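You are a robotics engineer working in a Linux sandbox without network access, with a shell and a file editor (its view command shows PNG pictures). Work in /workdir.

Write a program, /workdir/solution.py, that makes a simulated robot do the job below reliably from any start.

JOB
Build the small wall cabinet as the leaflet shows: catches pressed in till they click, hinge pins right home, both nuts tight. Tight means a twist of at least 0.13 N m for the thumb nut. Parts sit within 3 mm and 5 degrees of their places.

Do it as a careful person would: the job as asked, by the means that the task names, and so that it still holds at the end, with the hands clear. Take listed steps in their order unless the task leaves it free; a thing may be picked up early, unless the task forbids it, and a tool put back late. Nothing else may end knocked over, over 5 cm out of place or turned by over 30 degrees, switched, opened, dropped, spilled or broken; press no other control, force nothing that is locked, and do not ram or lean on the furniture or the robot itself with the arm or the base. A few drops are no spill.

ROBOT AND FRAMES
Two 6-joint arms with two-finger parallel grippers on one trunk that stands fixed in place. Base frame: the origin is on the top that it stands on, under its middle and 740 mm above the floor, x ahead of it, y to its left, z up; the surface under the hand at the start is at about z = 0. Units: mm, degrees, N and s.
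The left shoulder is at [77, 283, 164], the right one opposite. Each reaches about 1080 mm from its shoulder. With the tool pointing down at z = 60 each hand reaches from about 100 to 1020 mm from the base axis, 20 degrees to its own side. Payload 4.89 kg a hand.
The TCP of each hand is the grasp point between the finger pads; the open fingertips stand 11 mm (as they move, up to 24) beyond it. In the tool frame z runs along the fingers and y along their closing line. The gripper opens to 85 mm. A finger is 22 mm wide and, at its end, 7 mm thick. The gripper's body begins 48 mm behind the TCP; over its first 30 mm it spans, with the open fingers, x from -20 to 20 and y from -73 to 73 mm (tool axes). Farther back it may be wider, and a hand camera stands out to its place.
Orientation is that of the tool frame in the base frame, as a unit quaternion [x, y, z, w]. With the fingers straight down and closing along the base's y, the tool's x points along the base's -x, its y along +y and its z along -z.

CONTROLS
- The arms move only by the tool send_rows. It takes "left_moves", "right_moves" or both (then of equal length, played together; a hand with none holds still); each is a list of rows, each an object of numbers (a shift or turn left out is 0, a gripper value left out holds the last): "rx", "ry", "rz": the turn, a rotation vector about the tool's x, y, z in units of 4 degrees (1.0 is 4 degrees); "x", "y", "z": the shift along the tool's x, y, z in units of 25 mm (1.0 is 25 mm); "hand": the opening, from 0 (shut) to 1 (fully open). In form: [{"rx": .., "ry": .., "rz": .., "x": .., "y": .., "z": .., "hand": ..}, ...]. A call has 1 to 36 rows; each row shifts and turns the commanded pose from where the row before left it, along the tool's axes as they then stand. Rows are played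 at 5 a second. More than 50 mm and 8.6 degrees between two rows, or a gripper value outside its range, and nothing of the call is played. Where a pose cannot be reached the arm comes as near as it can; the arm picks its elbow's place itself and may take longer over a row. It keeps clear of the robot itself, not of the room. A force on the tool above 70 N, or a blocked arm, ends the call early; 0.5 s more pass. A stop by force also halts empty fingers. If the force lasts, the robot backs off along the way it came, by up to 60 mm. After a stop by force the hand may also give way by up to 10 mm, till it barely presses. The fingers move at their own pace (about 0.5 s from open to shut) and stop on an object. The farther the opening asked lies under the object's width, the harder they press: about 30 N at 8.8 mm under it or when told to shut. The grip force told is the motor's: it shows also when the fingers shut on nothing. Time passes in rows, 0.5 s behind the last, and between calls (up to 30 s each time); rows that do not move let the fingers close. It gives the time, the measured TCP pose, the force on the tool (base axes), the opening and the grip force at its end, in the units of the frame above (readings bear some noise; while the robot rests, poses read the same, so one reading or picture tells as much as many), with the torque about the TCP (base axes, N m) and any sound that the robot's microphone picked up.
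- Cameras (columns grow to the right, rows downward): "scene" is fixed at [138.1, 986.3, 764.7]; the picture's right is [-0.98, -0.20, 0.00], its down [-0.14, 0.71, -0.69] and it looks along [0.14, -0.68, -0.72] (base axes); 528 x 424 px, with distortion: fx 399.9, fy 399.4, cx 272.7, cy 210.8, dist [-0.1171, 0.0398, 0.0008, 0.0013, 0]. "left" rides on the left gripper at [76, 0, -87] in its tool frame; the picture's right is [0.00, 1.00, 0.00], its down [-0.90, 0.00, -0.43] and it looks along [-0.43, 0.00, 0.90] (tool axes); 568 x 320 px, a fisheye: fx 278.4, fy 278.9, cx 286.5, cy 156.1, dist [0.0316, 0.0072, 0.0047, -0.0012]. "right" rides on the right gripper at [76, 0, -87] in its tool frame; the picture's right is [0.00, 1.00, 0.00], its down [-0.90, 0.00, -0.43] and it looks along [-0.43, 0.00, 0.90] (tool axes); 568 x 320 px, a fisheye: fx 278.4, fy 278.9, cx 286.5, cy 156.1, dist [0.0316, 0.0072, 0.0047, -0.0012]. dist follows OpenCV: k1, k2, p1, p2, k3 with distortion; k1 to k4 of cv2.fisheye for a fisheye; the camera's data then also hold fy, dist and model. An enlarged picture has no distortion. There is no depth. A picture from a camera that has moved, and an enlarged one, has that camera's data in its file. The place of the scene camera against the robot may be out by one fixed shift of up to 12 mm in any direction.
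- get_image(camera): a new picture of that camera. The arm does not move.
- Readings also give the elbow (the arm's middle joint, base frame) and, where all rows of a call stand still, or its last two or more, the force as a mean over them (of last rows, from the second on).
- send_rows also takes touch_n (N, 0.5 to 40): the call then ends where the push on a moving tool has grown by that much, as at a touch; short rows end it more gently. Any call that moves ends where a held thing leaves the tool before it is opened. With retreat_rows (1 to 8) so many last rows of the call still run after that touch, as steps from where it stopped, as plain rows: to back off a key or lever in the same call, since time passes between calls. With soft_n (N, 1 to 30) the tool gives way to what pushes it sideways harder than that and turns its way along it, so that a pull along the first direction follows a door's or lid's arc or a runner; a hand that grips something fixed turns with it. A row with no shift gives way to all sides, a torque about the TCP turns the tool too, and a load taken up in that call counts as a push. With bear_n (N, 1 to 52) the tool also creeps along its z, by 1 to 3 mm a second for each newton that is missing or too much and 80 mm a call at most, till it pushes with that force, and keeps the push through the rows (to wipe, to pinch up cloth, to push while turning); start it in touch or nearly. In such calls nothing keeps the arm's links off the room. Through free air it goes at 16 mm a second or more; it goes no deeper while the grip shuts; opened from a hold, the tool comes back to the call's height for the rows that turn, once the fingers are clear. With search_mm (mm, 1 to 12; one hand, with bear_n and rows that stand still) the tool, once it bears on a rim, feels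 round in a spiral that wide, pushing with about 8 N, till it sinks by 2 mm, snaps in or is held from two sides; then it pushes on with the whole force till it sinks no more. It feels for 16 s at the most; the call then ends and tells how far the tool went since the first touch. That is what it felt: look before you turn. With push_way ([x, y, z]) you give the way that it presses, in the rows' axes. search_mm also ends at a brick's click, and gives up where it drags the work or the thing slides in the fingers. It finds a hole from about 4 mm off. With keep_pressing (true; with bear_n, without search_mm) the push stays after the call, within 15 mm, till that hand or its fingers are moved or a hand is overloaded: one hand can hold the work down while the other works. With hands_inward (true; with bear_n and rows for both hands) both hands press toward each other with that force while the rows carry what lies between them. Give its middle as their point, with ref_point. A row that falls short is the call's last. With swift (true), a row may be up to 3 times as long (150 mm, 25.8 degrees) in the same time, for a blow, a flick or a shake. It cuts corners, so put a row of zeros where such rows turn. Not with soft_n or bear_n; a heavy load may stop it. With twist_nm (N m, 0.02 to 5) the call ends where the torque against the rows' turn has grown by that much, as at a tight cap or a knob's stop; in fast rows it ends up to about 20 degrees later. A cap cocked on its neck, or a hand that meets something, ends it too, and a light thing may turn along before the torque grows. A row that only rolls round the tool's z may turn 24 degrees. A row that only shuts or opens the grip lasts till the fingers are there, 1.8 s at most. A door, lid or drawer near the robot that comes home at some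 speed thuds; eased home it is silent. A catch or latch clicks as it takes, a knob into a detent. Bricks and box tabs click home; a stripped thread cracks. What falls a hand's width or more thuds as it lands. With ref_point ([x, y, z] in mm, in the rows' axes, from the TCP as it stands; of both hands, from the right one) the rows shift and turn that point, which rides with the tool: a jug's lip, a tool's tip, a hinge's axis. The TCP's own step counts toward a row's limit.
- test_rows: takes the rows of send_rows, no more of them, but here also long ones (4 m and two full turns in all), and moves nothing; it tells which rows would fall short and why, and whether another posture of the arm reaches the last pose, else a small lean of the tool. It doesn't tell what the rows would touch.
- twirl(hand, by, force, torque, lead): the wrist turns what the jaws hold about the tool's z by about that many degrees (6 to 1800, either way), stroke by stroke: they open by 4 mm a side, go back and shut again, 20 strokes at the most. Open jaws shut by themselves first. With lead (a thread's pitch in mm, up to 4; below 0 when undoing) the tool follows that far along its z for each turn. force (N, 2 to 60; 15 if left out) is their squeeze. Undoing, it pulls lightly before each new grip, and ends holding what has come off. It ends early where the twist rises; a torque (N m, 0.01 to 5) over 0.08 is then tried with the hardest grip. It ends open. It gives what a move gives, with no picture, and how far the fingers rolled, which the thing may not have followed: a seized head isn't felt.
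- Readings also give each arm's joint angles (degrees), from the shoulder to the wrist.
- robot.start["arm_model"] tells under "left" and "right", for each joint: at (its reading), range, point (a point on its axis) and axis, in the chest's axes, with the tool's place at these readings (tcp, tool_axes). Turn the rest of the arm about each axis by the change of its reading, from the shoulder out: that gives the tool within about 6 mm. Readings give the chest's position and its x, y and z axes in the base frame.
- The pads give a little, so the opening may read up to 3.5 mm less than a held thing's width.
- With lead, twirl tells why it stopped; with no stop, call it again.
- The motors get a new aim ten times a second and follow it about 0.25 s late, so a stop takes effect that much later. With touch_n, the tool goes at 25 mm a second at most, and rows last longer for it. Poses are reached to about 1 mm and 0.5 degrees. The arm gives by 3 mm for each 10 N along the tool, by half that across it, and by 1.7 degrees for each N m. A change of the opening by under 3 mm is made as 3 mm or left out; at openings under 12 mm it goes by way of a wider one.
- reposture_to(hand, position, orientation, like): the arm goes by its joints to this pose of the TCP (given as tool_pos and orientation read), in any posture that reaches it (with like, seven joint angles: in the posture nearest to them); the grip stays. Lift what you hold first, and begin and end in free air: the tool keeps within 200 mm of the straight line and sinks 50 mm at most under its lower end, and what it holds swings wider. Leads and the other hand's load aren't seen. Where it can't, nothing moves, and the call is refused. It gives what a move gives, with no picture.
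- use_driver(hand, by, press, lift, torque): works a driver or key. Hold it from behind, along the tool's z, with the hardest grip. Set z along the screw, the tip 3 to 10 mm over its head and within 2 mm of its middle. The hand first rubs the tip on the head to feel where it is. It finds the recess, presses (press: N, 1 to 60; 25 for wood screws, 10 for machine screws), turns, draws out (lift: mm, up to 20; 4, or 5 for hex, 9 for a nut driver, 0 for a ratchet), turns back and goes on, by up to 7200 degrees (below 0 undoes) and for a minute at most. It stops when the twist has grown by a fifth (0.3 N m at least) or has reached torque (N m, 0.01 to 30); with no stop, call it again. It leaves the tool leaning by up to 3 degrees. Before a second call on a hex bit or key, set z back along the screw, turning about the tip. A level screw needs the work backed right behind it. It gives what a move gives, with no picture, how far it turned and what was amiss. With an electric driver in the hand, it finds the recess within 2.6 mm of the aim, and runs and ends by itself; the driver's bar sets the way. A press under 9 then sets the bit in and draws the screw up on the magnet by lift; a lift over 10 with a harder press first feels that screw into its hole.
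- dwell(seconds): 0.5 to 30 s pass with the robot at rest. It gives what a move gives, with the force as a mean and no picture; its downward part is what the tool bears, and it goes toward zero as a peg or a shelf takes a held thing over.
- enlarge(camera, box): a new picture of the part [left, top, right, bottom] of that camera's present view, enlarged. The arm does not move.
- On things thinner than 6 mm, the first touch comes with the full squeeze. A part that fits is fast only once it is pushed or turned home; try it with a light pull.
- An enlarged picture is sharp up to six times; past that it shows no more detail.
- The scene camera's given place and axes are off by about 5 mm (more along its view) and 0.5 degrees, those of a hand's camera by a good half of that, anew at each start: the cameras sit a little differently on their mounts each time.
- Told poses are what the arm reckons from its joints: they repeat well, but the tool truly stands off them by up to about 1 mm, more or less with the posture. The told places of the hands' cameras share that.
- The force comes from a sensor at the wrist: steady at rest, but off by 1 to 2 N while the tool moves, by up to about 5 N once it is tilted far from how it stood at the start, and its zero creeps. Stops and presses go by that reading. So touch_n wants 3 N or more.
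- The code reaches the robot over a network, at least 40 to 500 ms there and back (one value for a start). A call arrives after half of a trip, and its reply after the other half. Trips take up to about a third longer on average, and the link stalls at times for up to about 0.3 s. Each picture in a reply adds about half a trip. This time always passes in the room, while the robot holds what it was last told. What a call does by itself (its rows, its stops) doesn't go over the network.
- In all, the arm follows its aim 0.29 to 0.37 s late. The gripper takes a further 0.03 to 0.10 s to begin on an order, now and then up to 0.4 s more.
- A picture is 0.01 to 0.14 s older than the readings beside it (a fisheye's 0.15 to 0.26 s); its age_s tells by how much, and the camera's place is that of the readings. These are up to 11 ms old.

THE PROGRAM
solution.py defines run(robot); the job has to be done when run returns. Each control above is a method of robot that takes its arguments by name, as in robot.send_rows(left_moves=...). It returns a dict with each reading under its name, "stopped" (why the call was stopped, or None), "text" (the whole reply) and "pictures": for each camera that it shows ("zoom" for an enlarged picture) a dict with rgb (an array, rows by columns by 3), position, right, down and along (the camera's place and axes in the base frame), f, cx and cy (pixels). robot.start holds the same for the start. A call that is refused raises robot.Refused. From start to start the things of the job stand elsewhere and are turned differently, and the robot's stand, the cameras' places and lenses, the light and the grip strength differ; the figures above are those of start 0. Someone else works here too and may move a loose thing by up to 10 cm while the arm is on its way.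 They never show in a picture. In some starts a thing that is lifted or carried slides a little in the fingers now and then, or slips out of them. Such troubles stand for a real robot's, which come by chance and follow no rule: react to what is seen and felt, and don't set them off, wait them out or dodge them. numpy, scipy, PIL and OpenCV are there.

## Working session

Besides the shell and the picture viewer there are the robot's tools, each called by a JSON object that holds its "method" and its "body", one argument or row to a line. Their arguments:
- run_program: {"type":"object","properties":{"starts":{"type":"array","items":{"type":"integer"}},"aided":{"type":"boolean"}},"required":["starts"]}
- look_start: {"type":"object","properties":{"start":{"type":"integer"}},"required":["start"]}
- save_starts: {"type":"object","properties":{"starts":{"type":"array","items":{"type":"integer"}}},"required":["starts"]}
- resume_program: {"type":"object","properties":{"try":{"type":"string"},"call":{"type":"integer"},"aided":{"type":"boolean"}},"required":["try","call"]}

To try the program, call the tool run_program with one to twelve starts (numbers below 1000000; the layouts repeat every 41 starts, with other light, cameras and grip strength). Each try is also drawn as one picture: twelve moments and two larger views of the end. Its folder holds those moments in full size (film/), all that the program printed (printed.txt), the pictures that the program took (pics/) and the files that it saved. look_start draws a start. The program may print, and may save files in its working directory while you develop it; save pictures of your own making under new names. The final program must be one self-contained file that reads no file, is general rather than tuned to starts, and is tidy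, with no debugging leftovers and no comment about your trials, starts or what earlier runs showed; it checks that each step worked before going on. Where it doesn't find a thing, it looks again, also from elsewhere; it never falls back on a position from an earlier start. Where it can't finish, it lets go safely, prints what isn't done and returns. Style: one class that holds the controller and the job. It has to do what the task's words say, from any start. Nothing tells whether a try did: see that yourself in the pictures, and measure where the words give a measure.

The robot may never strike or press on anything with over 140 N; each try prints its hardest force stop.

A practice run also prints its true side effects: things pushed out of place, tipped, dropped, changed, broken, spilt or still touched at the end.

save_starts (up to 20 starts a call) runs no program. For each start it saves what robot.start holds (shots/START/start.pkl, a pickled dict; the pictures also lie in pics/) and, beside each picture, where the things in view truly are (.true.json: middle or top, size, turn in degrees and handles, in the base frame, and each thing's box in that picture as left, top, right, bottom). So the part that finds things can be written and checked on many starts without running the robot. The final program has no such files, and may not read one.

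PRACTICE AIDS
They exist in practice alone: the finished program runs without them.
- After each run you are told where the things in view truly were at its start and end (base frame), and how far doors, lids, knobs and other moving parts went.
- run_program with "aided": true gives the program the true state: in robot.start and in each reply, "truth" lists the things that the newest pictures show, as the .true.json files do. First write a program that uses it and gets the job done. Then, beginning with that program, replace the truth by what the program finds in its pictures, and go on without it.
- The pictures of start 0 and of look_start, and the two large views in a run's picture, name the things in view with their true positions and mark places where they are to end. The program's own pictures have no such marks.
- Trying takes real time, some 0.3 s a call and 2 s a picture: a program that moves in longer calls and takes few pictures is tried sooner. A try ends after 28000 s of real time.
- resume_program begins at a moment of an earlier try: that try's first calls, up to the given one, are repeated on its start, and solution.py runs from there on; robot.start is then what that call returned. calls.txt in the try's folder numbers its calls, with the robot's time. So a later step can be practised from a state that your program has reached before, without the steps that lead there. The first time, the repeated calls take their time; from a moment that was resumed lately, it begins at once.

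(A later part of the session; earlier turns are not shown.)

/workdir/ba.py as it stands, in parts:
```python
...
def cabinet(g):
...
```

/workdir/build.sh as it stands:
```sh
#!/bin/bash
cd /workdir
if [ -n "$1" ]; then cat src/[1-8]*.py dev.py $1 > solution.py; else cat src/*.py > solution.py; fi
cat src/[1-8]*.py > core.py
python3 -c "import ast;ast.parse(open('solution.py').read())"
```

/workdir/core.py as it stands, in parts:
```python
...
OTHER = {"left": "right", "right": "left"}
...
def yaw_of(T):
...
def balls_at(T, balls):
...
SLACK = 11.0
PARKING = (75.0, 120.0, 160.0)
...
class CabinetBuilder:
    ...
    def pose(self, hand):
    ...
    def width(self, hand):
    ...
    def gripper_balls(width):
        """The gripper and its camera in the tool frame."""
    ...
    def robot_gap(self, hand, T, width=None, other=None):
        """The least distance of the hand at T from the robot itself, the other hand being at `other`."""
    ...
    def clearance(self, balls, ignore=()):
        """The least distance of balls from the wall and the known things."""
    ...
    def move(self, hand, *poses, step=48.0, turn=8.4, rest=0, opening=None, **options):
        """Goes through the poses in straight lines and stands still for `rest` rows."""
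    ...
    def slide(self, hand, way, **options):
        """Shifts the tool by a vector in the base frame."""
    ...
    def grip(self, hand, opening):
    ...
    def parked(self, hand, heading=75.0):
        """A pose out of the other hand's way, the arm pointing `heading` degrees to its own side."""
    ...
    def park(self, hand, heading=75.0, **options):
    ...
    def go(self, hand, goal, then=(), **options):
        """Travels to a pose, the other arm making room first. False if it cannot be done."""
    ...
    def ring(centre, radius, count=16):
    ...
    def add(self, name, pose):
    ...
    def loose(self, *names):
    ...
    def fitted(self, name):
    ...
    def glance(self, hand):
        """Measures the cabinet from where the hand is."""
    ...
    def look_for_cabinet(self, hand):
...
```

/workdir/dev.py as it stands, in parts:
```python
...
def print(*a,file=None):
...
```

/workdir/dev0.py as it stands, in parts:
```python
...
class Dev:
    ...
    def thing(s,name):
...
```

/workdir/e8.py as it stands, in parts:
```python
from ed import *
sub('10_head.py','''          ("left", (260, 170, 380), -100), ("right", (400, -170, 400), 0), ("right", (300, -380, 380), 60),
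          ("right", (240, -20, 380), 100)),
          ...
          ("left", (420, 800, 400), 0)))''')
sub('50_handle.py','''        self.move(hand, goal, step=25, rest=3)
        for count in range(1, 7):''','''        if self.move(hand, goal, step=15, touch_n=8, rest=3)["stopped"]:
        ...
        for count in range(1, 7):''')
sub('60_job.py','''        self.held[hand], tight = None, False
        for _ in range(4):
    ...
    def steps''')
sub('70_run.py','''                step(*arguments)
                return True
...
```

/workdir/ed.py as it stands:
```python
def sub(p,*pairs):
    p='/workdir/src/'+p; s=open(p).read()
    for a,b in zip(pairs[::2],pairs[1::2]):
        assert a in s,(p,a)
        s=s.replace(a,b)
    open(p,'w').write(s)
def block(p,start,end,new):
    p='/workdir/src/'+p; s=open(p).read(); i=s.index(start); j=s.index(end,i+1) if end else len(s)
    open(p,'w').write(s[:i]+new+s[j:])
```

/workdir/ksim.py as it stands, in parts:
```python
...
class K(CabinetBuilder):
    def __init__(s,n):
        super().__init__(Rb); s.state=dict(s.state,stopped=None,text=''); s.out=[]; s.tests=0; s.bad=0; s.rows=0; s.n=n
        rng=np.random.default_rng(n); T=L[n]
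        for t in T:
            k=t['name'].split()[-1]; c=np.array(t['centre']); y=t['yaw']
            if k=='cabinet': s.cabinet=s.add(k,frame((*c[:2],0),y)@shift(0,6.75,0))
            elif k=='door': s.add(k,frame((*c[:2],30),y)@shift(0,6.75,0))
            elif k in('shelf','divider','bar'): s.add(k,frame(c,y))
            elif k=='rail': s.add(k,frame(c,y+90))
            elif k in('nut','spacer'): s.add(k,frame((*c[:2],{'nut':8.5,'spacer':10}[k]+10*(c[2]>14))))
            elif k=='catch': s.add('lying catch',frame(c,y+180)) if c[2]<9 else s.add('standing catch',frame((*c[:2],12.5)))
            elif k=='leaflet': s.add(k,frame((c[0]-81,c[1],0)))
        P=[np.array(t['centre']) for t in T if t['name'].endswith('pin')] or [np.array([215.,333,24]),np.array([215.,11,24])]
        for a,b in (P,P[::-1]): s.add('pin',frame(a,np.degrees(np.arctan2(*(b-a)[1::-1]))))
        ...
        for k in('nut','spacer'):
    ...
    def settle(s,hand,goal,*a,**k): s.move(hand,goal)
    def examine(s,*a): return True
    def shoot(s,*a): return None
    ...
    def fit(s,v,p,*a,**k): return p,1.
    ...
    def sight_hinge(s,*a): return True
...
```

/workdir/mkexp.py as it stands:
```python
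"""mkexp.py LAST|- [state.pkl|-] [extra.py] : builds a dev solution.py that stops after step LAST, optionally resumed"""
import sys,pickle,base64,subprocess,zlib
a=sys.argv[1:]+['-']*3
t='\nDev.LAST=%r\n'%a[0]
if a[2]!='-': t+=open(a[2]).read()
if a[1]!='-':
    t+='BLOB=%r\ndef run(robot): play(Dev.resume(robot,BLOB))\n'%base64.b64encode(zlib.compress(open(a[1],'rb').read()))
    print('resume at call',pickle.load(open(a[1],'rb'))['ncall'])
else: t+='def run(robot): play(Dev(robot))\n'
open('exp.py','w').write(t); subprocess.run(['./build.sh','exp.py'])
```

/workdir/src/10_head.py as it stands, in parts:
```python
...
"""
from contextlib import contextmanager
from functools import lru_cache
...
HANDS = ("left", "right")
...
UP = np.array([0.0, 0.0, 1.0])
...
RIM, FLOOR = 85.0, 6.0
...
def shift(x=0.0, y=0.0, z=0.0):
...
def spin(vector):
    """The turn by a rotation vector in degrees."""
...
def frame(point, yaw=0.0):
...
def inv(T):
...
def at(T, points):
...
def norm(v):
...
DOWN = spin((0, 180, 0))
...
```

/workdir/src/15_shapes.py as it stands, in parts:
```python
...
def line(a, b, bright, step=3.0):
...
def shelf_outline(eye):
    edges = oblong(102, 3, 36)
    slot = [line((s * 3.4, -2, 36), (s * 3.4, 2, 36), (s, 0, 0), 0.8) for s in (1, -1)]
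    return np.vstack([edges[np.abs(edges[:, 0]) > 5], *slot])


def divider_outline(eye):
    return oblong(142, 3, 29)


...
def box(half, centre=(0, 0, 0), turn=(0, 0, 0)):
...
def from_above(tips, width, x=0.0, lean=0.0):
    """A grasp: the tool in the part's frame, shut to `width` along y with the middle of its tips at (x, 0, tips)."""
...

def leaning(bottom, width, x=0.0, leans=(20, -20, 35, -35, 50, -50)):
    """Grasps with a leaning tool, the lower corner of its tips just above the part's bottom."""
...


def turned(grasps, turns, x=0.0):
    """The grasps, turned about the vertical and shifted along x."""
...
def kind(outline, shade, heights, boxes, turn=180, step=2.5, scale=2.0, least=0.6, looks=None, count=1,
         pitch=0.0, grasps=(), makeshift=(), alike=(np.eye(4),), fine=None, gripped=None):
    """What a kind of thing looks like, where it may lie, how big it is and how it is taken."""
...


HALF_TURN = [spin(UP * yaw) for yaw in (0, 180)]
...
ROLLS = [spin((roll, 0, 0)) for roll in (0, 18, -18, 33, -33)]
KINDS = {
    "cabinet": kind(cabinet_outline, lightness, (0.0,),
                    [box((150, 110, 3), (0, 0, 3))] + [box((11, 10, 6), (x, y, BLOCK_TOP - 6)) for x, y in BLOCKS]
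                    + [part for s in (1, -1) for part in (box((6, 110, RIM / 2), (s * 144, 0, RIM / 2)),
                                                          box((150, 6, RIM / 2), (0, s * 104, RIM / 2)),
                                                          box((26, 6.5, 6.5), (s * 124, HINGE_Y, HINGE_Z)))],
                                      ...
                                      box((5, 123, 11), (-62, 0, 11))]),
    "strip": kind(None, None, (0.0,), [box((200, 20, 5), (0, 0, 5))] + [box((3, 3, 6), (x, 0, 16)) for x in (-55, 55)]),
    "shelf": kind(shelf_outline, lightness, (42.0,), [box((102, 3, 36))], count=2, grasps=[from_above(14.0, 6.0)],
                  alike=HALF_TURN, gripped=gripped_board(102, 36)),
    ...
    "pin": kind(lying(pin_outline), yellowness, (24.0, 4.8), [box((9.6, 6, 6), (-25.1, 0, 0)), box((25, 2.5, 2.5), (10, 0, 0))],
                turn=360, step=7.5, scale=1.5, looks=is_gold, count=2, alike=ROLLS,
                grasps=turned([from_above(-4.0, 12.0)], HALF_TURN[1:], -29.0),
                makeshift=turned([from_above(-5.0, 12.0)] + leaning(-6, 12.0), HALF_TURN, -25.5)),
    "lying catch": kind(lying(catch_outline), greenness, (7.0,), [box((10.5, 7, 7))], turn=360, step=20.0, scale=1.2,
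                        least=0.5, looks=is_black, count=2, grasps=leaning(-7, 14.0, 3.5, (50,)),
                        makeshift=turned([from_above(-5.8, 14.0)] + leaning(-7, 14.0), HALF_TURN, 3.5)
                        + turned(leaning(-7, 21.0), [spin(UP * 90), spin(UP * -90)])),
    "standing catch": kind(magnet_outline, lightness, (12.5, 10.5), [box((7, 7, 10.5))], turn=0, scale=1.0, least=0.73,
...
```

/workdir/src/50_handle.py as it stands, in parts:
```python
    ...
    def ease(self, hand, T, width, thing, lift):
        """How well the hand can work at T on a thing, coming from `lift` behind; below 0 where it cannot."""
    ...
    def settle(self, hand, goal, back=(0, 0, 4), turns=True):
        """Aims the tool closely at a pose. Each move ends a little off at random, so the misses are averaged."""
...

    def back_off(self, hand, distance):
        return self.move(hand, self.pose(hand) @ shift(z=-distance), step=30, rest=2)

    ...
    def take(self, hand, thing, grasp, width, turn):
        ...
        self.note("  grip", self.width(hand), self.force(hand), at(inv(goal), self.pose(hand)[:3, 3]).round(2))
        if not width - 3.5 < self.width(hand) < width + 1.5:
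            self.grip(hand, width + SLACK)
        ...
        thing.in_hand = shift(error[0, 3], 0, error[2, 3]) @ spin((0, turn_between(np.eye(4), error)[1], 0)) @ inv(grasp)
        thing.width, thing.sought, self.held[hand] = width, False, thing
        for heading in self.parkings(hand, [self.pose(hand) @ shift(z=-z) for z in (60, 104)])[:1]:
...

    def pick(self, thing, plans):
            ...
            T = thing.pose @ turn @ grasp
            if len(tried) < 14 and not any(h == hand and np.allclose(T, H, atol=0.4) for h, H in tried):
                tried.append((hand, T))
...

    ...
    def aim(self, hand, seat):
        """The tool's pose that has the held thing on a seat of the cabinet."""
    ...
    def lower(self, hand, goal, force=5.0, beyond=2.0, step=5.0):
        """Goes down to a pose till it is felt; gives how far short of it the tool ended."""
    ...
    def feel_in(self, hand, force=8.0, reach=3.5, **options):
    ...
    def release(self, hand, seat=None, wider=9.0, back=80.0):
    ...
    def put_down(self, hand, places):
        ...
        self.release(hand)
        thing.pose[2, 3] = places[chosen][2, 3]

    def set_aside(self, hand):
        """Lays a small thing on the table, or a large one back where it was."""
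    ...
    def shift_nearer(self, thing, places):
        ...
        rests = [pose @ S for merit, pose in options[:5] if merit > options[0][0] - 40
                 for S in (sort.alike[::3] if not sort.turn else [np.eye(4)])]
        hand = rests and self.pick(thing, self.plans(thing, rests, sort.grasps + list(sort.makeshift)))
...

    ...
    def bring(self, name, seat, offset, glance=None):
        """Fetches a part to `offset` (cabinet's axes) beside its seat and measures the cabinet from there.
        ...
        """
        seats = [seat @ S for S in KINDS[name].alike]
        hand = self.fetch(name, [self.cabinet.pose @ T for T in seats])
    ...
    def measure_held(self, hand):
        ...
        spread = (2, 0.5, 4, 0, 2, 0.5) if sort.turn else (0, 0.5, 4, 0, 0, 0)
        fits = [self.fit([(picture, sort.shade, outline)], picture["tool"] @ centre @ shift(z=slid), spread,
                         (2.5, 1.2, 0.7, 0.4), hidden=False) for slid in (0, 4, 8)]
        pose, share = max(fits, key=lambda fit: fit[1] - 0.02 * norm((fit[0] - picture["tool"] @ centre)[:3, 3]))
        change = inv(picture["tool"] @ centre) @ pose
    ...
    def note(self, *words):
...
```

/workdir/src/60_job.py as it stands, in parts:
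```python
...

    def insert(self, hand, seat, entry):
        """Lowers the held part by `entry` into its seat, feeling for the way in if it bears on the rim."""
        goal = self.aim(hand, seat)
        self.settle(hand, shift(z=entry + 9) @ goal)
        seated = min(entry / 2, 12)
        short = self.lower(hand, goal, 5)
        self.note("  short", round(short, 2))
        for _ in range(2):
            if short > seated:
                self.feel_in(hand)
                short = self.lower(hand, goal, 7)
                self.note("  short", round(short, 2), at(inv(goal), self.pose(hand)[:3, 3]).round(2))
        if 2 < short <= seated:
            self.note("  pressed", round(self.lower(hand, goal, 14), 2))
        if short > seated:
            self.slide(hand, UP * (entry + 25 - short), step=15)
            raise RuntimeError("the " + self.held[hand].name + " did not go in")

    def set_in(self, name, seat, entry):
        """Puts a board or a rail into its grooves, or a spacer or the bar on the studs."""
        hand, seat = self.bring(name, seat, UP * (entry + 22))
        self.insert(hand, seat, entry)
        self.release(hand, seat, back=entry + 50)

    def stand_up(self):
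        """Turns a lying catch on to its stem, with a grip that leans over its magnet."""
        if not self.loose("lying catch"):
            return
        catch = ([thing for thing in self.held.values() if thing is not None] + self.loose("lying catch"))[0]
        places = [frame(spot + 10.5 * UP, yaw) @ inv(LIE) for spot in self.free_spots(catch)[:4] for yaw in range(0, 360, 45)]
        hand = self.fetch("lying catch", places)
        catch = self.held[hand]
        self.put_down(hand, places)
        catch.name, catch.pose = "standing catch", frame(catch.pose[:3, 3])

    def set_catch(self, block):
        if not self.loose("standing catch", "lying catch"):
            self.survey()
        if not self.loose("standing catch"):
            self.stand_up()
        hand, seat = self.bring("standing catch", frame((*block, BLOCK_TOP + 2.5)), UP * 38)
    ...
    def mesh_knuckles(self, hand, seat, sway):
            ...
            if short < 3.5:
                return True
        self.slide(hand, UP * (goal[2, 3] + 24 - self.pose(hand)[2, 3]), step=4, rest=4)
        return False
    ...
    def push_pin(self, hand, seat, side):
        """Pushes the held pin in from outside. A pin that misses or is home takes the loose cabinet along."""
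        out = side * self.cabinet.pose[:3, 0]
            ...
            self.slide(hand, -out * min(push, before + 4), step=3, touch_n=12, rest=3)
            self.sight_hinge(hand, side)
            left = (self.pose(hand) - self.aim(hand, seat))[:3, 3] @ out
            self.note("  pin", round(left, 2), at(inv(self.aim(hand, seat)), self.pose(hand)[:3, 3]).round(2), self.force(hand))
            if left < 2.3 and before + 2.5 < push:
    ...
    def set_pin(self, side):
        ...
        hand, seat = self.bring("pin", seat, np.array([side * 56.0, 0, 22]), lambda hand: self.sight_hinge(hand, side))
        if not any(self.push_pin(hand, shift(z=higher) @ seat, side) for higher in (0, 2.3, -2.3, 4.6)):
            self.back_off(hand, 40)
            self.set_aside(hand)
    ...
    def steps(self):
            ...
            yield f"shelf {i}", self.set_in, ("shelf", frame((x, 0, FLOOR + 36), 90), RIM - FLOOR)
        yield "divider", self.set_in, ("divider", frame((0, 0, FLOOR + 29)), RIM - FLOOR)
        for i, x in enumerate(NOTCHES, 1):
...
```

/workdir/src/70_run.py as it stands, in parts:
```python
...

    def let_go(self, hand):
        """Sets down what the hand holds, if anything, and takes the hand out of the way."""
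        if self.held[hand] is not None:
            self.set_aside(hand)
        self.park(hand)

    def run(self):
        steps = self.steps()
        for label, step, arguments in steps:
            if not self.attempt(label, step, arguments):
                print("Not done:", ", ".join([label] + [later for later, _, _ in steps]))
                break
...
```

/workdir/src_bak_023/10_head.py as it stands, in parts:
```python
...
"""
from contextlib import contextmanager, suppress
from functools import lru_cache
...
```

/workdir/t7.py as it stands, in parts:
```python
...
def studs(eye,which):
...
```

```bash
cd /workdir && python3 drops.py 2>&1 | cut -c1-330; cat > e.py <<'E'
from ed import *
sub('15_shapes.py','''def leaning(bottom, width, x=0.0, leans=(20, -20, 35, -35, 50, -50)):''','''def leaning(bottom, width, x=0.0, leans=(12, -12, 24, -24, 36, -36, 50, -50, 62, -62)):''',
'pitch=0.0, grasps=(), makeshift=(), alike=(np.eye(4),), fine=None, gripped=None):','pitch=0.0, grasps=(), makeshift=(), alike=(np.eye(4),), rolls=(np.eye(4),), fine=None, gripped=None):',
'''[box((200, 20, 5), (0, 0, 5))] + [box((3, 3, 6), (x, 0, 16)) for x in (-55, 55)]),''',
'''[box((200, 20, 5), (0, 0, 5))] + [
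        box(half, (s * x, 0, 10 + half[2])) for x, half in ((55, (3, 3, 6)), (143, (3, 8, 7)), (189, (4, 9, 4))) for s in (1, -1)]),''',
'count=2, alike=ROLLS,','count=2, rolls=ROLLS,',
'makeshift=turned([from_above(-5.0, 12.0)] + leaning(-6, 12.0), HALF_TURN, -25.5)),',
'''makeshift=turned([from_above(-5.0, 12.0)] + leaning(-6, 12.0), HALF_TURN, -25.5)
                + turned([from_above(-3.0, 5.0)], [R @ S for R in ROLLS for S in HALF_TURN], -1.0)),''',
'''makeshift=turned([from_above(-5.8, 14.0)] + leaning(-7, 14.0), HALF_TURN, 3.5)
                        + turned(leaning(-7, 21.0), [spin(UP * 90), spin(UP * -90)])),''',
'''makeshift=[grasp for yaw, width in ((0, 14), (90, 21), (25, 19), (-25, 19), (70, 23), (110, 23))
                                   for grasp in turned([from_above(-5.8, width)] + leaning(-7, width),
                                                       [spin(UP * yaw) @ S for S in HALF_TURN], 3.5 * (width < 20))]),''',
'''def divider_outline(eye):''','''def slot_outline(eye):
    return np.vstack([line((s * 3.4, -2, 36), (s * 3.4, 2, 36), (s, 0, 0), 0.4) for s in (1, -1)])


def divider_outline(eye):''',
'''    slot = [line((s * 3.4, -2, 36), (s * 3.4, 2, 36), (s, 0, 0), 0.8) for s in (1, -1)]
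    return np.vstack([edges[np.abs(edges[:, 0]) > 5], *slot])''','''    return np.vstack([edges[np.abs(edges[:, 0]) > 5], slot_outline(eye)[::2]])''')
sub('50_handle.py','''        if not width - 3.5 < self.width(hand) < width + 1.5:''','''        if not min(width, 2 * KINDS[thing.name].boxes[0][1].min()) - 3.5 < self.width(hand) < width + 1.5:''',
'thing.width, thing.sought, self.held[hand] = width, False, thing','thing.width, thing.sought, self.held[hand] = min(width, self.width(hand) + 1), False, thing',
'len(tried) < 14','len(tried) < 24',
'(sort.alike[::3] if not sort.turn else [np.eye(4)])]','(sort.rolls if sort.turn else sort.alike[::3])]',
'seats = [seat @ S for S in KINDS[name].alike]','seats = [seat @ S @ R for S in KINDS[name].alike for R in KINDS[name].rolls]',
'''    def back_off(self''','''    def true_up(self, hand, goal):
        """Lifts the tool a little and lowers it again till it stands just at a pose along its own x."""
        for count in range(1, 10):
            miss = (inv(self.pose(hand)) @ goal)[0, 3]
            self.note("  true", round(miss, 2))
            if abs(miss) < 0.22:
                return
            end = self.pose(hand) @ shift(miss / count, 0, -0.5 * (count == 1))
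            self.move(hand, shift(z=2.5) @ end, end, step=1.3, rest=2)

    def back_off(self''',
'''        fits = [self.fit([(picture, sort.shade, outline)], picture["tool"] @ centre @ shift(z=slid), spread,
                         (2.5, 1.2, 0.7, 0.4), hidden=False) for slid in (0, 4, 8)]
''','''        fits = [self.fit([(picture, sort.shade, outline)], picture["tool"] @ centre @ shift(z=slid) @ spin((0, pitch, 0)),
                         spread, (2.5, 1.2, 0.7, 0.4), hidden=False)
                for slid in (0, 4, 8) for pitch in ((0, 3, -3, 6, -6, 9, -9) if sort.turn else (0,))]
''')
block('60_job.py','    def insert(','    def stand_up(','''    def insert(self, hand, seat, entry):
        """Lowers the held part by `entry` into its seat, feeling for the way in where it is held up."""
        goal = self.aim(hand, seat)
        self.settle(hand, shift(z=entry + 9) @ goal)
        seated = min(entry / 2, 12)
        short = self.lower(hand, goal, 5)
        self.note("  short", round(short, 2))
        for _ in range(3):
            if short > seated:
                if short > entry - 15:
                    self.feel_in(hand)
                else:
                    self.move(hand, *(shift(*self.ring((0, 0, -0.1 * i), 1.1, 6)[i % 6]) @ self.pose(hand) for i in range(13)),
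                              shift(z=-1.2) @ self.pose(hand), rest=1)
                    self.slide(hand, UP * 3)
                short = self.lower(hand, goal, 6)
                self.note("  short", round(short, 2), at(inv(goal), self.pose(hand)[:3, 3]).round(2))
        if 2 < short <= seated:
            self.note("  pressed", round(self.lower(hand, goal, 14), 2))
        if short > seated:
            self.slide(hand, UP * (entry + 25 - short), step=15)
            raise RuntimeError("the " + self.held[hand].name + " did not go in")

    def set_in(self, name, seat, entry):
        """Puts a board or a rail into its grooves, or a spacer or the bar on the studs."""
        hand, seat = self.bring(name, seat, UP * (entry + 22))
        self.insert(hand, seat, entry)
        if name == "shelf":
            self.true_up(hand, self.aim(hand, seat))
        self.release(hand, seat, back=entry + 50)

    def slot_offsets(self):
        """How far each shelf stands off along itself, as a free hand sees it along the line of the slots."""
        views = [self.cabinet.pose @ S @ shift(-x, 0, 215) @ DOWN for x in (10, 50, -30) for S in HALF_TURN]
        for hand, view in sorted(product(HANDS, views), key=lambda way: -self.ease(*way, 85, None, 0)):
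            if self.held[hand] is None and self.go(hand, view, opening=85):
                if not self.glance(hand):
                    self.look_for_cabinet(hand)
                    raise RuntimeError("the cabinet has moved")
                shelves = self.fitted("shelf")
                picture = self.shoot(hand, at(self.cabinet.pose, [(x, y, RIM) for x in (-65, 65) for y in (-10, 10)]), True)
                fits = [self.fit([(picture, lightness, slot_outline)], shelf.pose, (1, 0, 0, 0, 0, 0), (1.5, 0.8, 0.4))
                        for shelf in shelves]
                self.note("slots", hand, [(round((inv(self.cabinet.pose) @ T)[1, 3], 2), round(share, 2)) for T, share in fits])
                return [(shelf, (T - shelf.pose)[:3, 3]) for shelf, (T, share) in zip(shelves, fits) if share > 0.45]
        return []

    def line_up_shelves(self):
        """Shifts the shelves in their grooves till their slots lie in line for the divider."""
        for _ in range(3):
            astray = [(shelf, offset) for shelf, offset in self.slot_offsets() if norm(offset) > 0.35]
            for shelf, offset in astray:
                grasps = [shelf.pose @ S @ from_above(18.0, 6.0)[0] for S in HALF_TURN]
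                for hand, T in sorted(product(HANDS, grasps), key=lambda way: -self.ease(*way, 20, shelf, 50)):
                    if self.held[hand] is None and self.go(hand, shift(z=50) @ T, [T], opening=20):
                        self.settle(hand, shift(z=28) @ T)
                        if self.lower(hand, T, beyond=0) < 3:
                            self.grip(hand, 0)
                            self.true_up(hand, shift(*-offset) @ self.pose(hand))
                            self.grip(hand, 20)
                        self.back_off(hand, 80)
                        break
            if not astray:
                return

    def set_divider(self):
        self.line_up_shelves()
        self.set_in("divider", frame((0, 0, FLOOR + 29)), RIM - FLOOR)

''')
sub('60_job.py','''yield "divider", self.set_in, ("divider", frame((0, 0, FLOOR + 29)), RIM - FLOOR)''','''yield "divider", self.set_divider, ()''',
'''        """Pushes the held pin in from outside. A pin that misses or is home takes the loose cabinet along."""''',
'''        """Pushes the held pin in from outside, and draws it out again if it does not go home.

        A pin that misses, binds or is home takes the loose cabinet along. Gives how far short it ended.
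        """''',
'''                return True
            if left > 2.3 and before''','''                return 0.0
            if left > 2.3 and before''',
'''        self.sight_hinge(hand, side)
        return False
''','''        self.sight_hinge(hand, side)
        return max(left, 2.3)
''',
'''        if not any(self.push_pin(hand, shift(z=higher) @ seat, side) for higher in (0, 2.3, -2.3, 4.6)):
''','''        for higher in (0, 2.3, -2.3, 4.6):
            short = self.push_pin(hand, shift(z=higher) @ seat, side)
            if short < 46:
                break
        if short:
''')
block('70_run.py','    def let_go(','    def run(','''    def let_go(self, hand):
        """Sets down what the hand holds, if need be right where it is, and takes the hand out of the way."""
        if self.held[hand] is not None:
            with suppress(RuntimeError):
                self.set_aside(hand)
        if self.held[hand] is not None:
            self.lower(hand, np.eye(4), 4, step=10)
            self.release(hand)
        self.park(hand)

''')
sub('10_head.py','import contextmanager','import contextmanager, suppress')
s=open('ksim.py').read()
s=s.replace("    def examine(s","    def true_up(s,*a): pass\n    def examine(s")
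open('ksim.py','w').write(s)
E
PYTHONPATH=. python3 e.py && ./build.sh && (timeout 570 ./kall.sh)
```

```text
catch 12:d3 z12 t0 | 16:d4 z12 t0 | 19:d51 z7 t90 | 20:d3 z12 t0 | 21:d5 z7 t90 | 24:d24 z10 t180 | 6:d56 z7 t90 | 7:d3 z7 t90 | 8:d74 z7 t90
spacer 10:d2 z10 t0 | 12:d1 z10 t0 | 16:d55 z10 t0 | 20:d1 z10 t0 | 21:d2 z10 t0 | 24:d1 z10 t0 | 7:d33 z10 t0 | 8:d0 z10 t0
nut 10:d1 z19 t0 | 12: | 16:d48 z9 t0 | 19:d0 z9 t0 | 20: | 21:d0 z9 t0 | 24: | 6: | 7:d48 z19 t0 | 8:d183 z10 t87
pin 10:d29 z24 t90 | 12:d29 z24 t90 | 16:d28 z24 t90 | 19:d29 z24 t90 | 20:d30 z5 t86 | 21:d41 z5 t86 | 24:d223 z5 t86 | 6:d24 z24 t90 | 7:d24 z5 t86 | 8:d29 z24 t90
bar 10:d43 z4 t0 | 12:d50 z20 t7 | 16:d26 z4 t0 | 19:d67 z4 t180 | 20:d53 z26 t0 | 21:d1 z22 t0 | 24:d29 z4 t0 | 6:d32 z4 t0 | 7:d23 z4 t0
rail 10:d45 z26 t90 | 16:d56 z26 t90 | 19:d1 z22 t90 | 21:d1 z22 t90,d35 z22 t90 | 24:d108 z22 t90 | 6:d1 z22 t90 | 7:d34 z22 t90 | 8:d34 z22 t90
shelf 10:d1 z42 t0 | 12:d1 z42 t0 | 16:d35 z42 t0 | 19:d1 z42 t0 | 6:d36 z44 t36 | 7:d35 z42 t0
divider 20:d30 z14 t64 | 21:d25 z10 t75 | 8:d5 z35 t0
door 10:d108 z51 t0 | 12:d121 z51 t0 | 16:d114 z51 t0 | 19:d106 z51 t0 | 20:d132 z51 t0 | 21:d107 z51 t0 | 24:d131 z51 t0 | 6:d124 z51 t0 | 7:d106 z51 t0 | 8:d105 z51 t0
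0 OK 19s t0/48 r1707 scR lcL50 scL shL shL diR raL raL raL doL piL piR spR spL baR nuR nuR
1 OK 23s t0/48 r1772 lcR50 scL lcR50 scL shL shL diR raL raL raL doL piL piR spR spR baR nuR nuR
2 OK 37s t0/50 r1825 scR lcR lcR50 scL shL shL diL raL raL raR doL piL piL24 piL spL spL baL nuL nuL36 nuL
3 FAIL 28s t0/4 r119 scL !catch 2:no hand can take the lying c!
4 FAIL 53s t6/71 r2011 lcL50 scL lcL12 lcR50 scL shL shL diR raL raL raL doL piL piL33 piL !hinge pin 2:no hand can bring the pin! piL piL !hinge pin 2:no hand can bring the pin! piL piL !hinge pin 2:no hand can bring the pin! piL piL !hinge pin 2:no hand can 
5 FAIL 47s t2/67 r2047 pull-16 lcR lcL50 scL lcR lcL50 scL shL shL diL raL raL raR doL piR18 piR !hinge pin 1:no hand can bring the pin! piR piR !hinge pin 1:no hand can bring the pin! piR piR !hinge pin 1:no hand can bring the pin! piR piR !hinge pin 1:no han
6 OK 14s t0/49 r1830 scL lcL50 scL shL shL diR raL raL raR doL piR piL spR spR baL nuR nuR
7 OK 19s t0/51 r1957 lcL50 scL lcR50 scL shL shL diL raL raL raL doL piL piR spL spR baL nuR nuR
8 OK 49s t0/64 r2164 lcL lcR50 scL lcL lcR50 scL shL shR diL raL raR raR doR piR piL spL spL36 spL baR nuR nuL
9 FAIL 32s t4/60 r1764 scR lcR50 scL shL shL diR raL raL raL doL piL piR18 piL !hinge pin 2:no hand can bring the pin! piL piL !hinge pin 2:no hand can bring the pin! piL piL !hinge pin 2:no hand can bring the pin! piL piL !hinge pin 2:no hand can bring the pi
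10 OK 20s t0/50 r1851 scR lcL50 scL shL shL diR raL raL raL doL piL piR spL spR baR nuR nuL12 nuR
11 FAIL 43s t0/62 r1985 lcR lcL50 scL lcR lcR50 scL shL shL diR raL raL raL doL piL piL33 piL !hinge pin 2:no hand can bring the pin! piL piL !hinge pin 2:no hand can bring the pin! piL piL !hinge pin 2:no hand can bring the pin! piL piL !hinge pin 2:no hand c
12 OK 22s t0/47 r1638 scL lcR lcL50 scL shR shR diR raR raR raR doL piL piR spR spR baR nuR nuR
13 OK 54s t6/61 r2007 lcR lcR50 scL lcR lcL50 scL shL shL diL raL raL raL doL piL piR spL spL baL nuR nuR
14 FAIL 49s t0/64 r1806 pull-17 scR lcR lcR50 scL shR shL diL raL raL raL doL piL33 piL !hinge pin 1:no hand can bring the pin! piL piL !hinge pin 1:no hand can bring the pin! piL piL !hinge pin 1:no hand can bring the pin! piL piL !hinge pin 1:no hand can bri
15 FAIL 48s t0/64 r1919 lcR50 scL lcR50 scR shL shL diR raL raL raL doL piL piR18 piR !hinge pin 2:no hand can bring the pin! piR piR !hinge pin 2:no hand can bring the pin! piR piR !hinge pin 2:no hand can bring the pin! piR piR !hinge pin 2:no hand can bring
16 OK 16s t0/50 r1762 scR lcR50 scL shR shR diL raR raR raR doR piR piL spR spL baR nuR nuR
17 OK 31s t24/77 r2003 scR lcR36 SHORT(the other arm) lcR50 scL shL shL diR raL raL raL doL piL piR spL spR baL nuR nuR
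18 OK 29s t4/60 r2033 lcR12 lcL50 scL lcL50 scL shR shR diR raL raR raR doL piL piR spL spR24 SHORT(the other arm) spR baR nuR nuR
19 OK 19s t0/51 r1919 scL lcL50 scL shL shL diR raL raL raR doL piR piL spL spR24 spL baL nuR nuR
20 OK 28s t0/51 r1931 scR lcL lcL50 scL shL shL diR raL raL raL doL piL piR spL spR baR nuL nuR
21 OK 24s t0/54 r1893 lcL50 scL lcR50 scL shR shR diR raR raR raR doL piL piR spL spL baR nuR nuR12 nuR
22 FAIL 37s t0/57 r1613 lcL50 scL lcL50 scL shL shL diL raL raL raL doL piL piL33 piL !hinge pin 2:no hand can bring the pin! piL piL !hinge pin 2:no hand can bring the pin! piL piL !hinge pin 2:no hand can bring the pin! piL piL !hinge pin 2:no hand can bring
23 OK 22s t0/52 r1968 lcL50 scL lcL12 lcR50 scR shL shL diR raL raL raL doR piR piL spR spR baR nuR nuR
24 OK 24s t0/53 r1896 lcR50 scR lcL lcR50 scL shR shR diR raR raR raR doR piR piL spL spL baR nuL nuL
25 OK 19s t0/49 r1789 scL lcL50 scL shL shL diR raL raL raL doL piL piR spL spL24 spL baL nuR nuR
26 OK 89s t20/83 r2078 scL lcR lcL50 scL shL shL diR raL raL raL doL piR piL spL spL36 spL baR nuR nuL50 nuR
27 OK 26s t0/54 r2032 lcL50 scL lcR lcR50 scL shL shL diR raL raL raL doL piL piR spL spR baL nuR nuR
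28 OK 46s t39/101 r2115 lcL50 scL lcR lcR50 scL shL shL diR raL raL raL doL piL piR spL spR baR nuR nuR36 SHORT(the other arm) nuR
29 FAIL 36s t0/66 r2148 pull-15 lcR50 scR lcL12 lcR50 scR shL shL diL raR raL raL doL piR piR33 piR !hinge pin 2:no hand can bring the pin! piR piR !hinge pin 2:no hand can bring the pin! piR piR !hinge pin 2:no hand can bring the pin! piR piR !hinge pin 2:no 
```

```bash
cd /workdir && cat > e.py <<'E'
from ed import *
sub('50_handle.py','''        thing.pose[2, 3] = places[chosen][2, 3]
''','''        thing.pose = frame((*thing.pose[:2, 3], places[chosen][2, 3]), yaw_of(thing.pose))
''')
sub('60_job.py','''catch.name, catch.pose = "standing catch", frame(catch.pose[:3, 3])''','''catch.name = "standing catch"''')
E
PYTHONPATH=. python3 e.py && ./build.sh && cat > t.py <<'E'
from ksim import *
s=K(3)
for t in s.things: print(t.name,t.pose[:3,3].round(),round(yaw_of(t.pose)),end='; ')
c=s.loose('lying catch')[0]
sort=KINDS[c.name]
for g,w in sort.makeshift[::11]:
    T=c.pose@g; B=balls_at(T,s.gripper_balls(w+SLACK)); print(w,round(s.clearance(B,[c]),1),round((B[:,2]-B[:,3]).min(),1),[round(max(s.robot_gap(h,T,w+SLACK,s.parked(OTHER[h],p)) for p in PARKING),0) for h in HANDS])
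E
python3 t.py
```

```text
cabinet [382. -18.   0.] -93; shelf [ 405. -274.   42.] -6; shelf [ 401. -309.   42.] -6; divider [ 408. -239.   35.] -6; rail [ 397. -344.   22.] -6; rail [ 393. -379.   22.] -6; rail [ 389. -414.   22.] -6; door [398. 401.  30.] 154; spacer [ 206. -130.   10.] 0; bar [ 343. -464.   10.] 13; lying catch [219. 145.   7.] 108; standing catch [160.  15.  12.] 0; leaflet [553.  10.   0.] 0; pin [215. 333.  24.] -90; pin [215.  11.  24.] 90; rack [ 397. -344.    0.] -6; strip [215. 172.   0.] -90; nut [ 92. 107.   8.] 0; nut [278. 262.   8.] 0; spacer [ 94. 195.  10.] 0; 14 -8.3 1.7 [np.float64(34.0), np.float64(136.0)]
14 -21.8 2.7 [np.float64(135.0), np.float64(124.0)]
21 -8.0 2.0 [np.float64(36.0), np.float64(137.0)]
21 -19.4 3.0 [np.float64(81.0), np.float64(136.0)]
19 -8.1 1.9 [np.float64(34.0), np.float64(136.0)]
19 -21.2 2.9 [np.float64(137.0), np.float64(159.0)]
19 -9.7 1.9 [np.float64(34.0), np.float64(136.0)]
19 -13.5 2.9 [np.float64(119.0), np.float64(91.0)]
23 -7.9 2.1 [np.float64(36.0), np.float64(137.0)]
23 -24.6 3.1 [np.float64(107.0), np.float64(150.0)]
23 -7.9 2.1 [np.float64(36.0), np.float64(137.0)]
23 -18.3 3.1 [np.float64(50.0), np.float64(119.0)]
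```

```bash
cd /workdir && sed -i 's/or \[np.array(\[215.,333,24\]),np.array(\[215.,11,24\])\]/or [np.array([190.,y+s.cabinet.pose[1,3],24]) for y in (170,-152)]/' ksim.py && (python3 ksim.py 3 4 5 9 > o1.txt & python3 ksim.py 11 14 15 22 29 > o2.txt; wait; cat o1.txt o2.txt | cut -c1-250) && cat > t.py <<'E'
from ksim import *
s=K(0); s.things=[s.cabinet]
import sys
name=sys.argv[1]; sort=KINDS[name]; t=s.add(name,np.eye(4))
for r in (100,112,130):
  row=[]
  for a in range(-150,151,30):
    t.pose=frame((60+r*np.cos(np.radians(a)),420+r*np.sin(np.radians(a)),min(sort.heights)),a*7+r*13)
    best={}
    for h in HANDS:
      for g,w in sort.grasps+list(sort.makeshift):
        for S in sort.alike[::2]:
          T=t.pose@S@g
          if s.ease(h,T,w+SLACK,t,100)>0:
            best[h]=max(best.get(h,-99),max(min(s.robot_gap(h,P,w+SLACK,s.parked(OTHER[h],p)) for P in(T,T@shift(z=-100))) for p in PARKING))
    row.append('%d:%s'%(a,''.join('%s%d'%(h[0],v) for h,v in best.items())))
  print(r,*row,flush=True)
E
(python3 t.py nut > o1.txt & python3 t.py "lying catch" > o2.txt; wait; cat o1.txt o2.txt)
```

```text
3 FAIL 25s t0/43 r1574 scL lcR12 lcL50 scL shL shR diL raR raR raR doR piR piL spR !spacer 2:no hand can take the spacer!
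4 OK 61s t6/66 r2143 lcL50 scL lcL12 lcR50 scL shL shL diR raL raL raL doL piL piL33 piL spL spL baL nuR nuR12 nuL
5 OK 160s t2/75 r2448 pull-16 lcR lcL50 scL lcR lcL50 scL shL shL diL raL raL raR doL piR18 piR piR18 piL spR spR baR nuR nuL
9 OK 26s t4/56 r1919 scR lcR50 scL shL shL diR raL raL raL doL piL piR18 piL spR spL baL nuR nuR
11 OK 36s t0/57 r2174 lcR lcL50 scL lcR lcR50 scL shL shL diR raL raL raL doL piL piL33 piL spL spR baL nuL nuL24 nuR
14 OK 49s t0/65 r2111 pull-17 scR lcR lcR50 scL shR shL diL raL raL raL doL piL33 piL piL24 piR spR spL baL nuR nuR
15 OK 63s t8/71 r2174 lcR50 scL lcR50 scR shL shL diR raL raL raL doL piL piR18 piL spL spR12 spL baL nuR nuR
22 OK 86s t9/67 r1898 lcL50 scL lcL50 scL shL shL diL raL raL raL doL piL piL33 piR spL spL36 spL baR nuR nuR
29 OK 38s t0/59 r2182 pull-15 lcR50 scR lcL12 lcR50 scR shL shL diL raR raL raL doL piR piR33 piL spL spL baL nuL nuR
100 -150:l3r-5 -120:l1r-5 -90:l3r0 -60:l1r-2 -30:l-1r-2 0:l3r-1 30:l3 60:l3 90:l3 120:l3 150:l0
112 -150:l13r2 -120:l13r3 -90:l12r6 -60:l13r10 -30:l7r7 0:l13r13 30:l13r0 60:l13 90:l13 120:l13 150:l13
130 -150:l31r13 -120:l26r18 -90:l31r25 -60:l29r25 -30:l21r25 0:l31r21 30:l31r17 60:l31 90:l31 120:l31 150:l28
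100 -150:l5r-4 -120:l-2 -90:l5r-1 -60:l-2r-7 -30:l-1r-1 0:l0 30:l5 60:l0 90:l5 120:l0 150:l-2
112 -150:l12r0 -120:l15r8 -90:l9r3 -60:l18r14 -30:l6r6 0:l18r15 30:l12r-2 60:l18 90:l12 120:l18 150:l12
130 -150:l35r11 -120:l32r18 -90:l32r26 -60:l32r29 -30:l24r29 0:l35r26 30:l35 60:l35r-6 90:l35 120:l35 150:l28
```

```bash
cd /workdir && cat > t.py <<'E'
from ksim import *
for n in (2,4,5,9,11,14,15,22,29):
    s=K(n); t=min(s.loose('pin'),key=lambda t:norm(t.pose[:2,3]-(60,420))); row=[]
    for roll,lean,x in((0,0,-29),(7,0,-29),(-7,0,-29),(0,12,-32),(0,0,-27)):
        g=spin((roll,0,0))@shift(x)@HALF_TURN[1]@from_above(-4.0,12.0,0,-lean)[0]; T=t.pose@g
        row.append('/'.join('%d'%max(-99,max(min(s.robot_gap(h,P,23,s.parked(OTHER[h],p)) for P in(T,T@shift(z=-100))) for p in (40,75,120,160))) for h in HANDS))
    print(n,at(t.pose,(-29,0,0)).round(),round(norm(at(t.pose,(-29,0,0))[:2]-(60,420))),row)
E
python3 t.py
```

```text
2 [215. 562.  24.] 210 ['-99/-99', '-99/-99', '1/-99', '-99/-99', '-99/-99']
4 [165. 312.  24.] 151 ['-99/13', '-99/6', '-99/20', '-99/25', '-99/14']
5 [165. 362.  24.] 120 ['-99/-22', '-99/-32', '-99/-13', '-99/-13', '-99/-21']
9 [206. 394.  24.] 148 ['-99/-5', '-99/-17', '-99/6', '-99/-1', '-99/-4']
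11 [215. 463.  24.] 161 ['-99/-99', '-99/-33', '-99/-99', '-99/2', '-99/-99']
14 [165. 362.  24.] 120 ['-99/-22', '-99/-32', '-99/-13', '-99/-13', '-99/-21']
15 [215. 362.  24.] 165 ['-99/12', '-99/2', '-99/24', '-99/19', '-99/13']
22 [203. 394.  24.] 145 ['-99/-7', '-99/-19', '-99/4', '-99/-2', '-99/-6']
29 [165. 262.  24.] 190 ['-99/56', '-99/49', '-5/61', '2/69', '-99/57']
```

```bash
cd /workdir
echo "Dev.SKIP=('catch 1','catch 2','rail 1','rail 2','rail 3')" > x_s2.py && python3 mkexp.py "hinge pin 2" - x_s2.py
```

```text
(no output)
```

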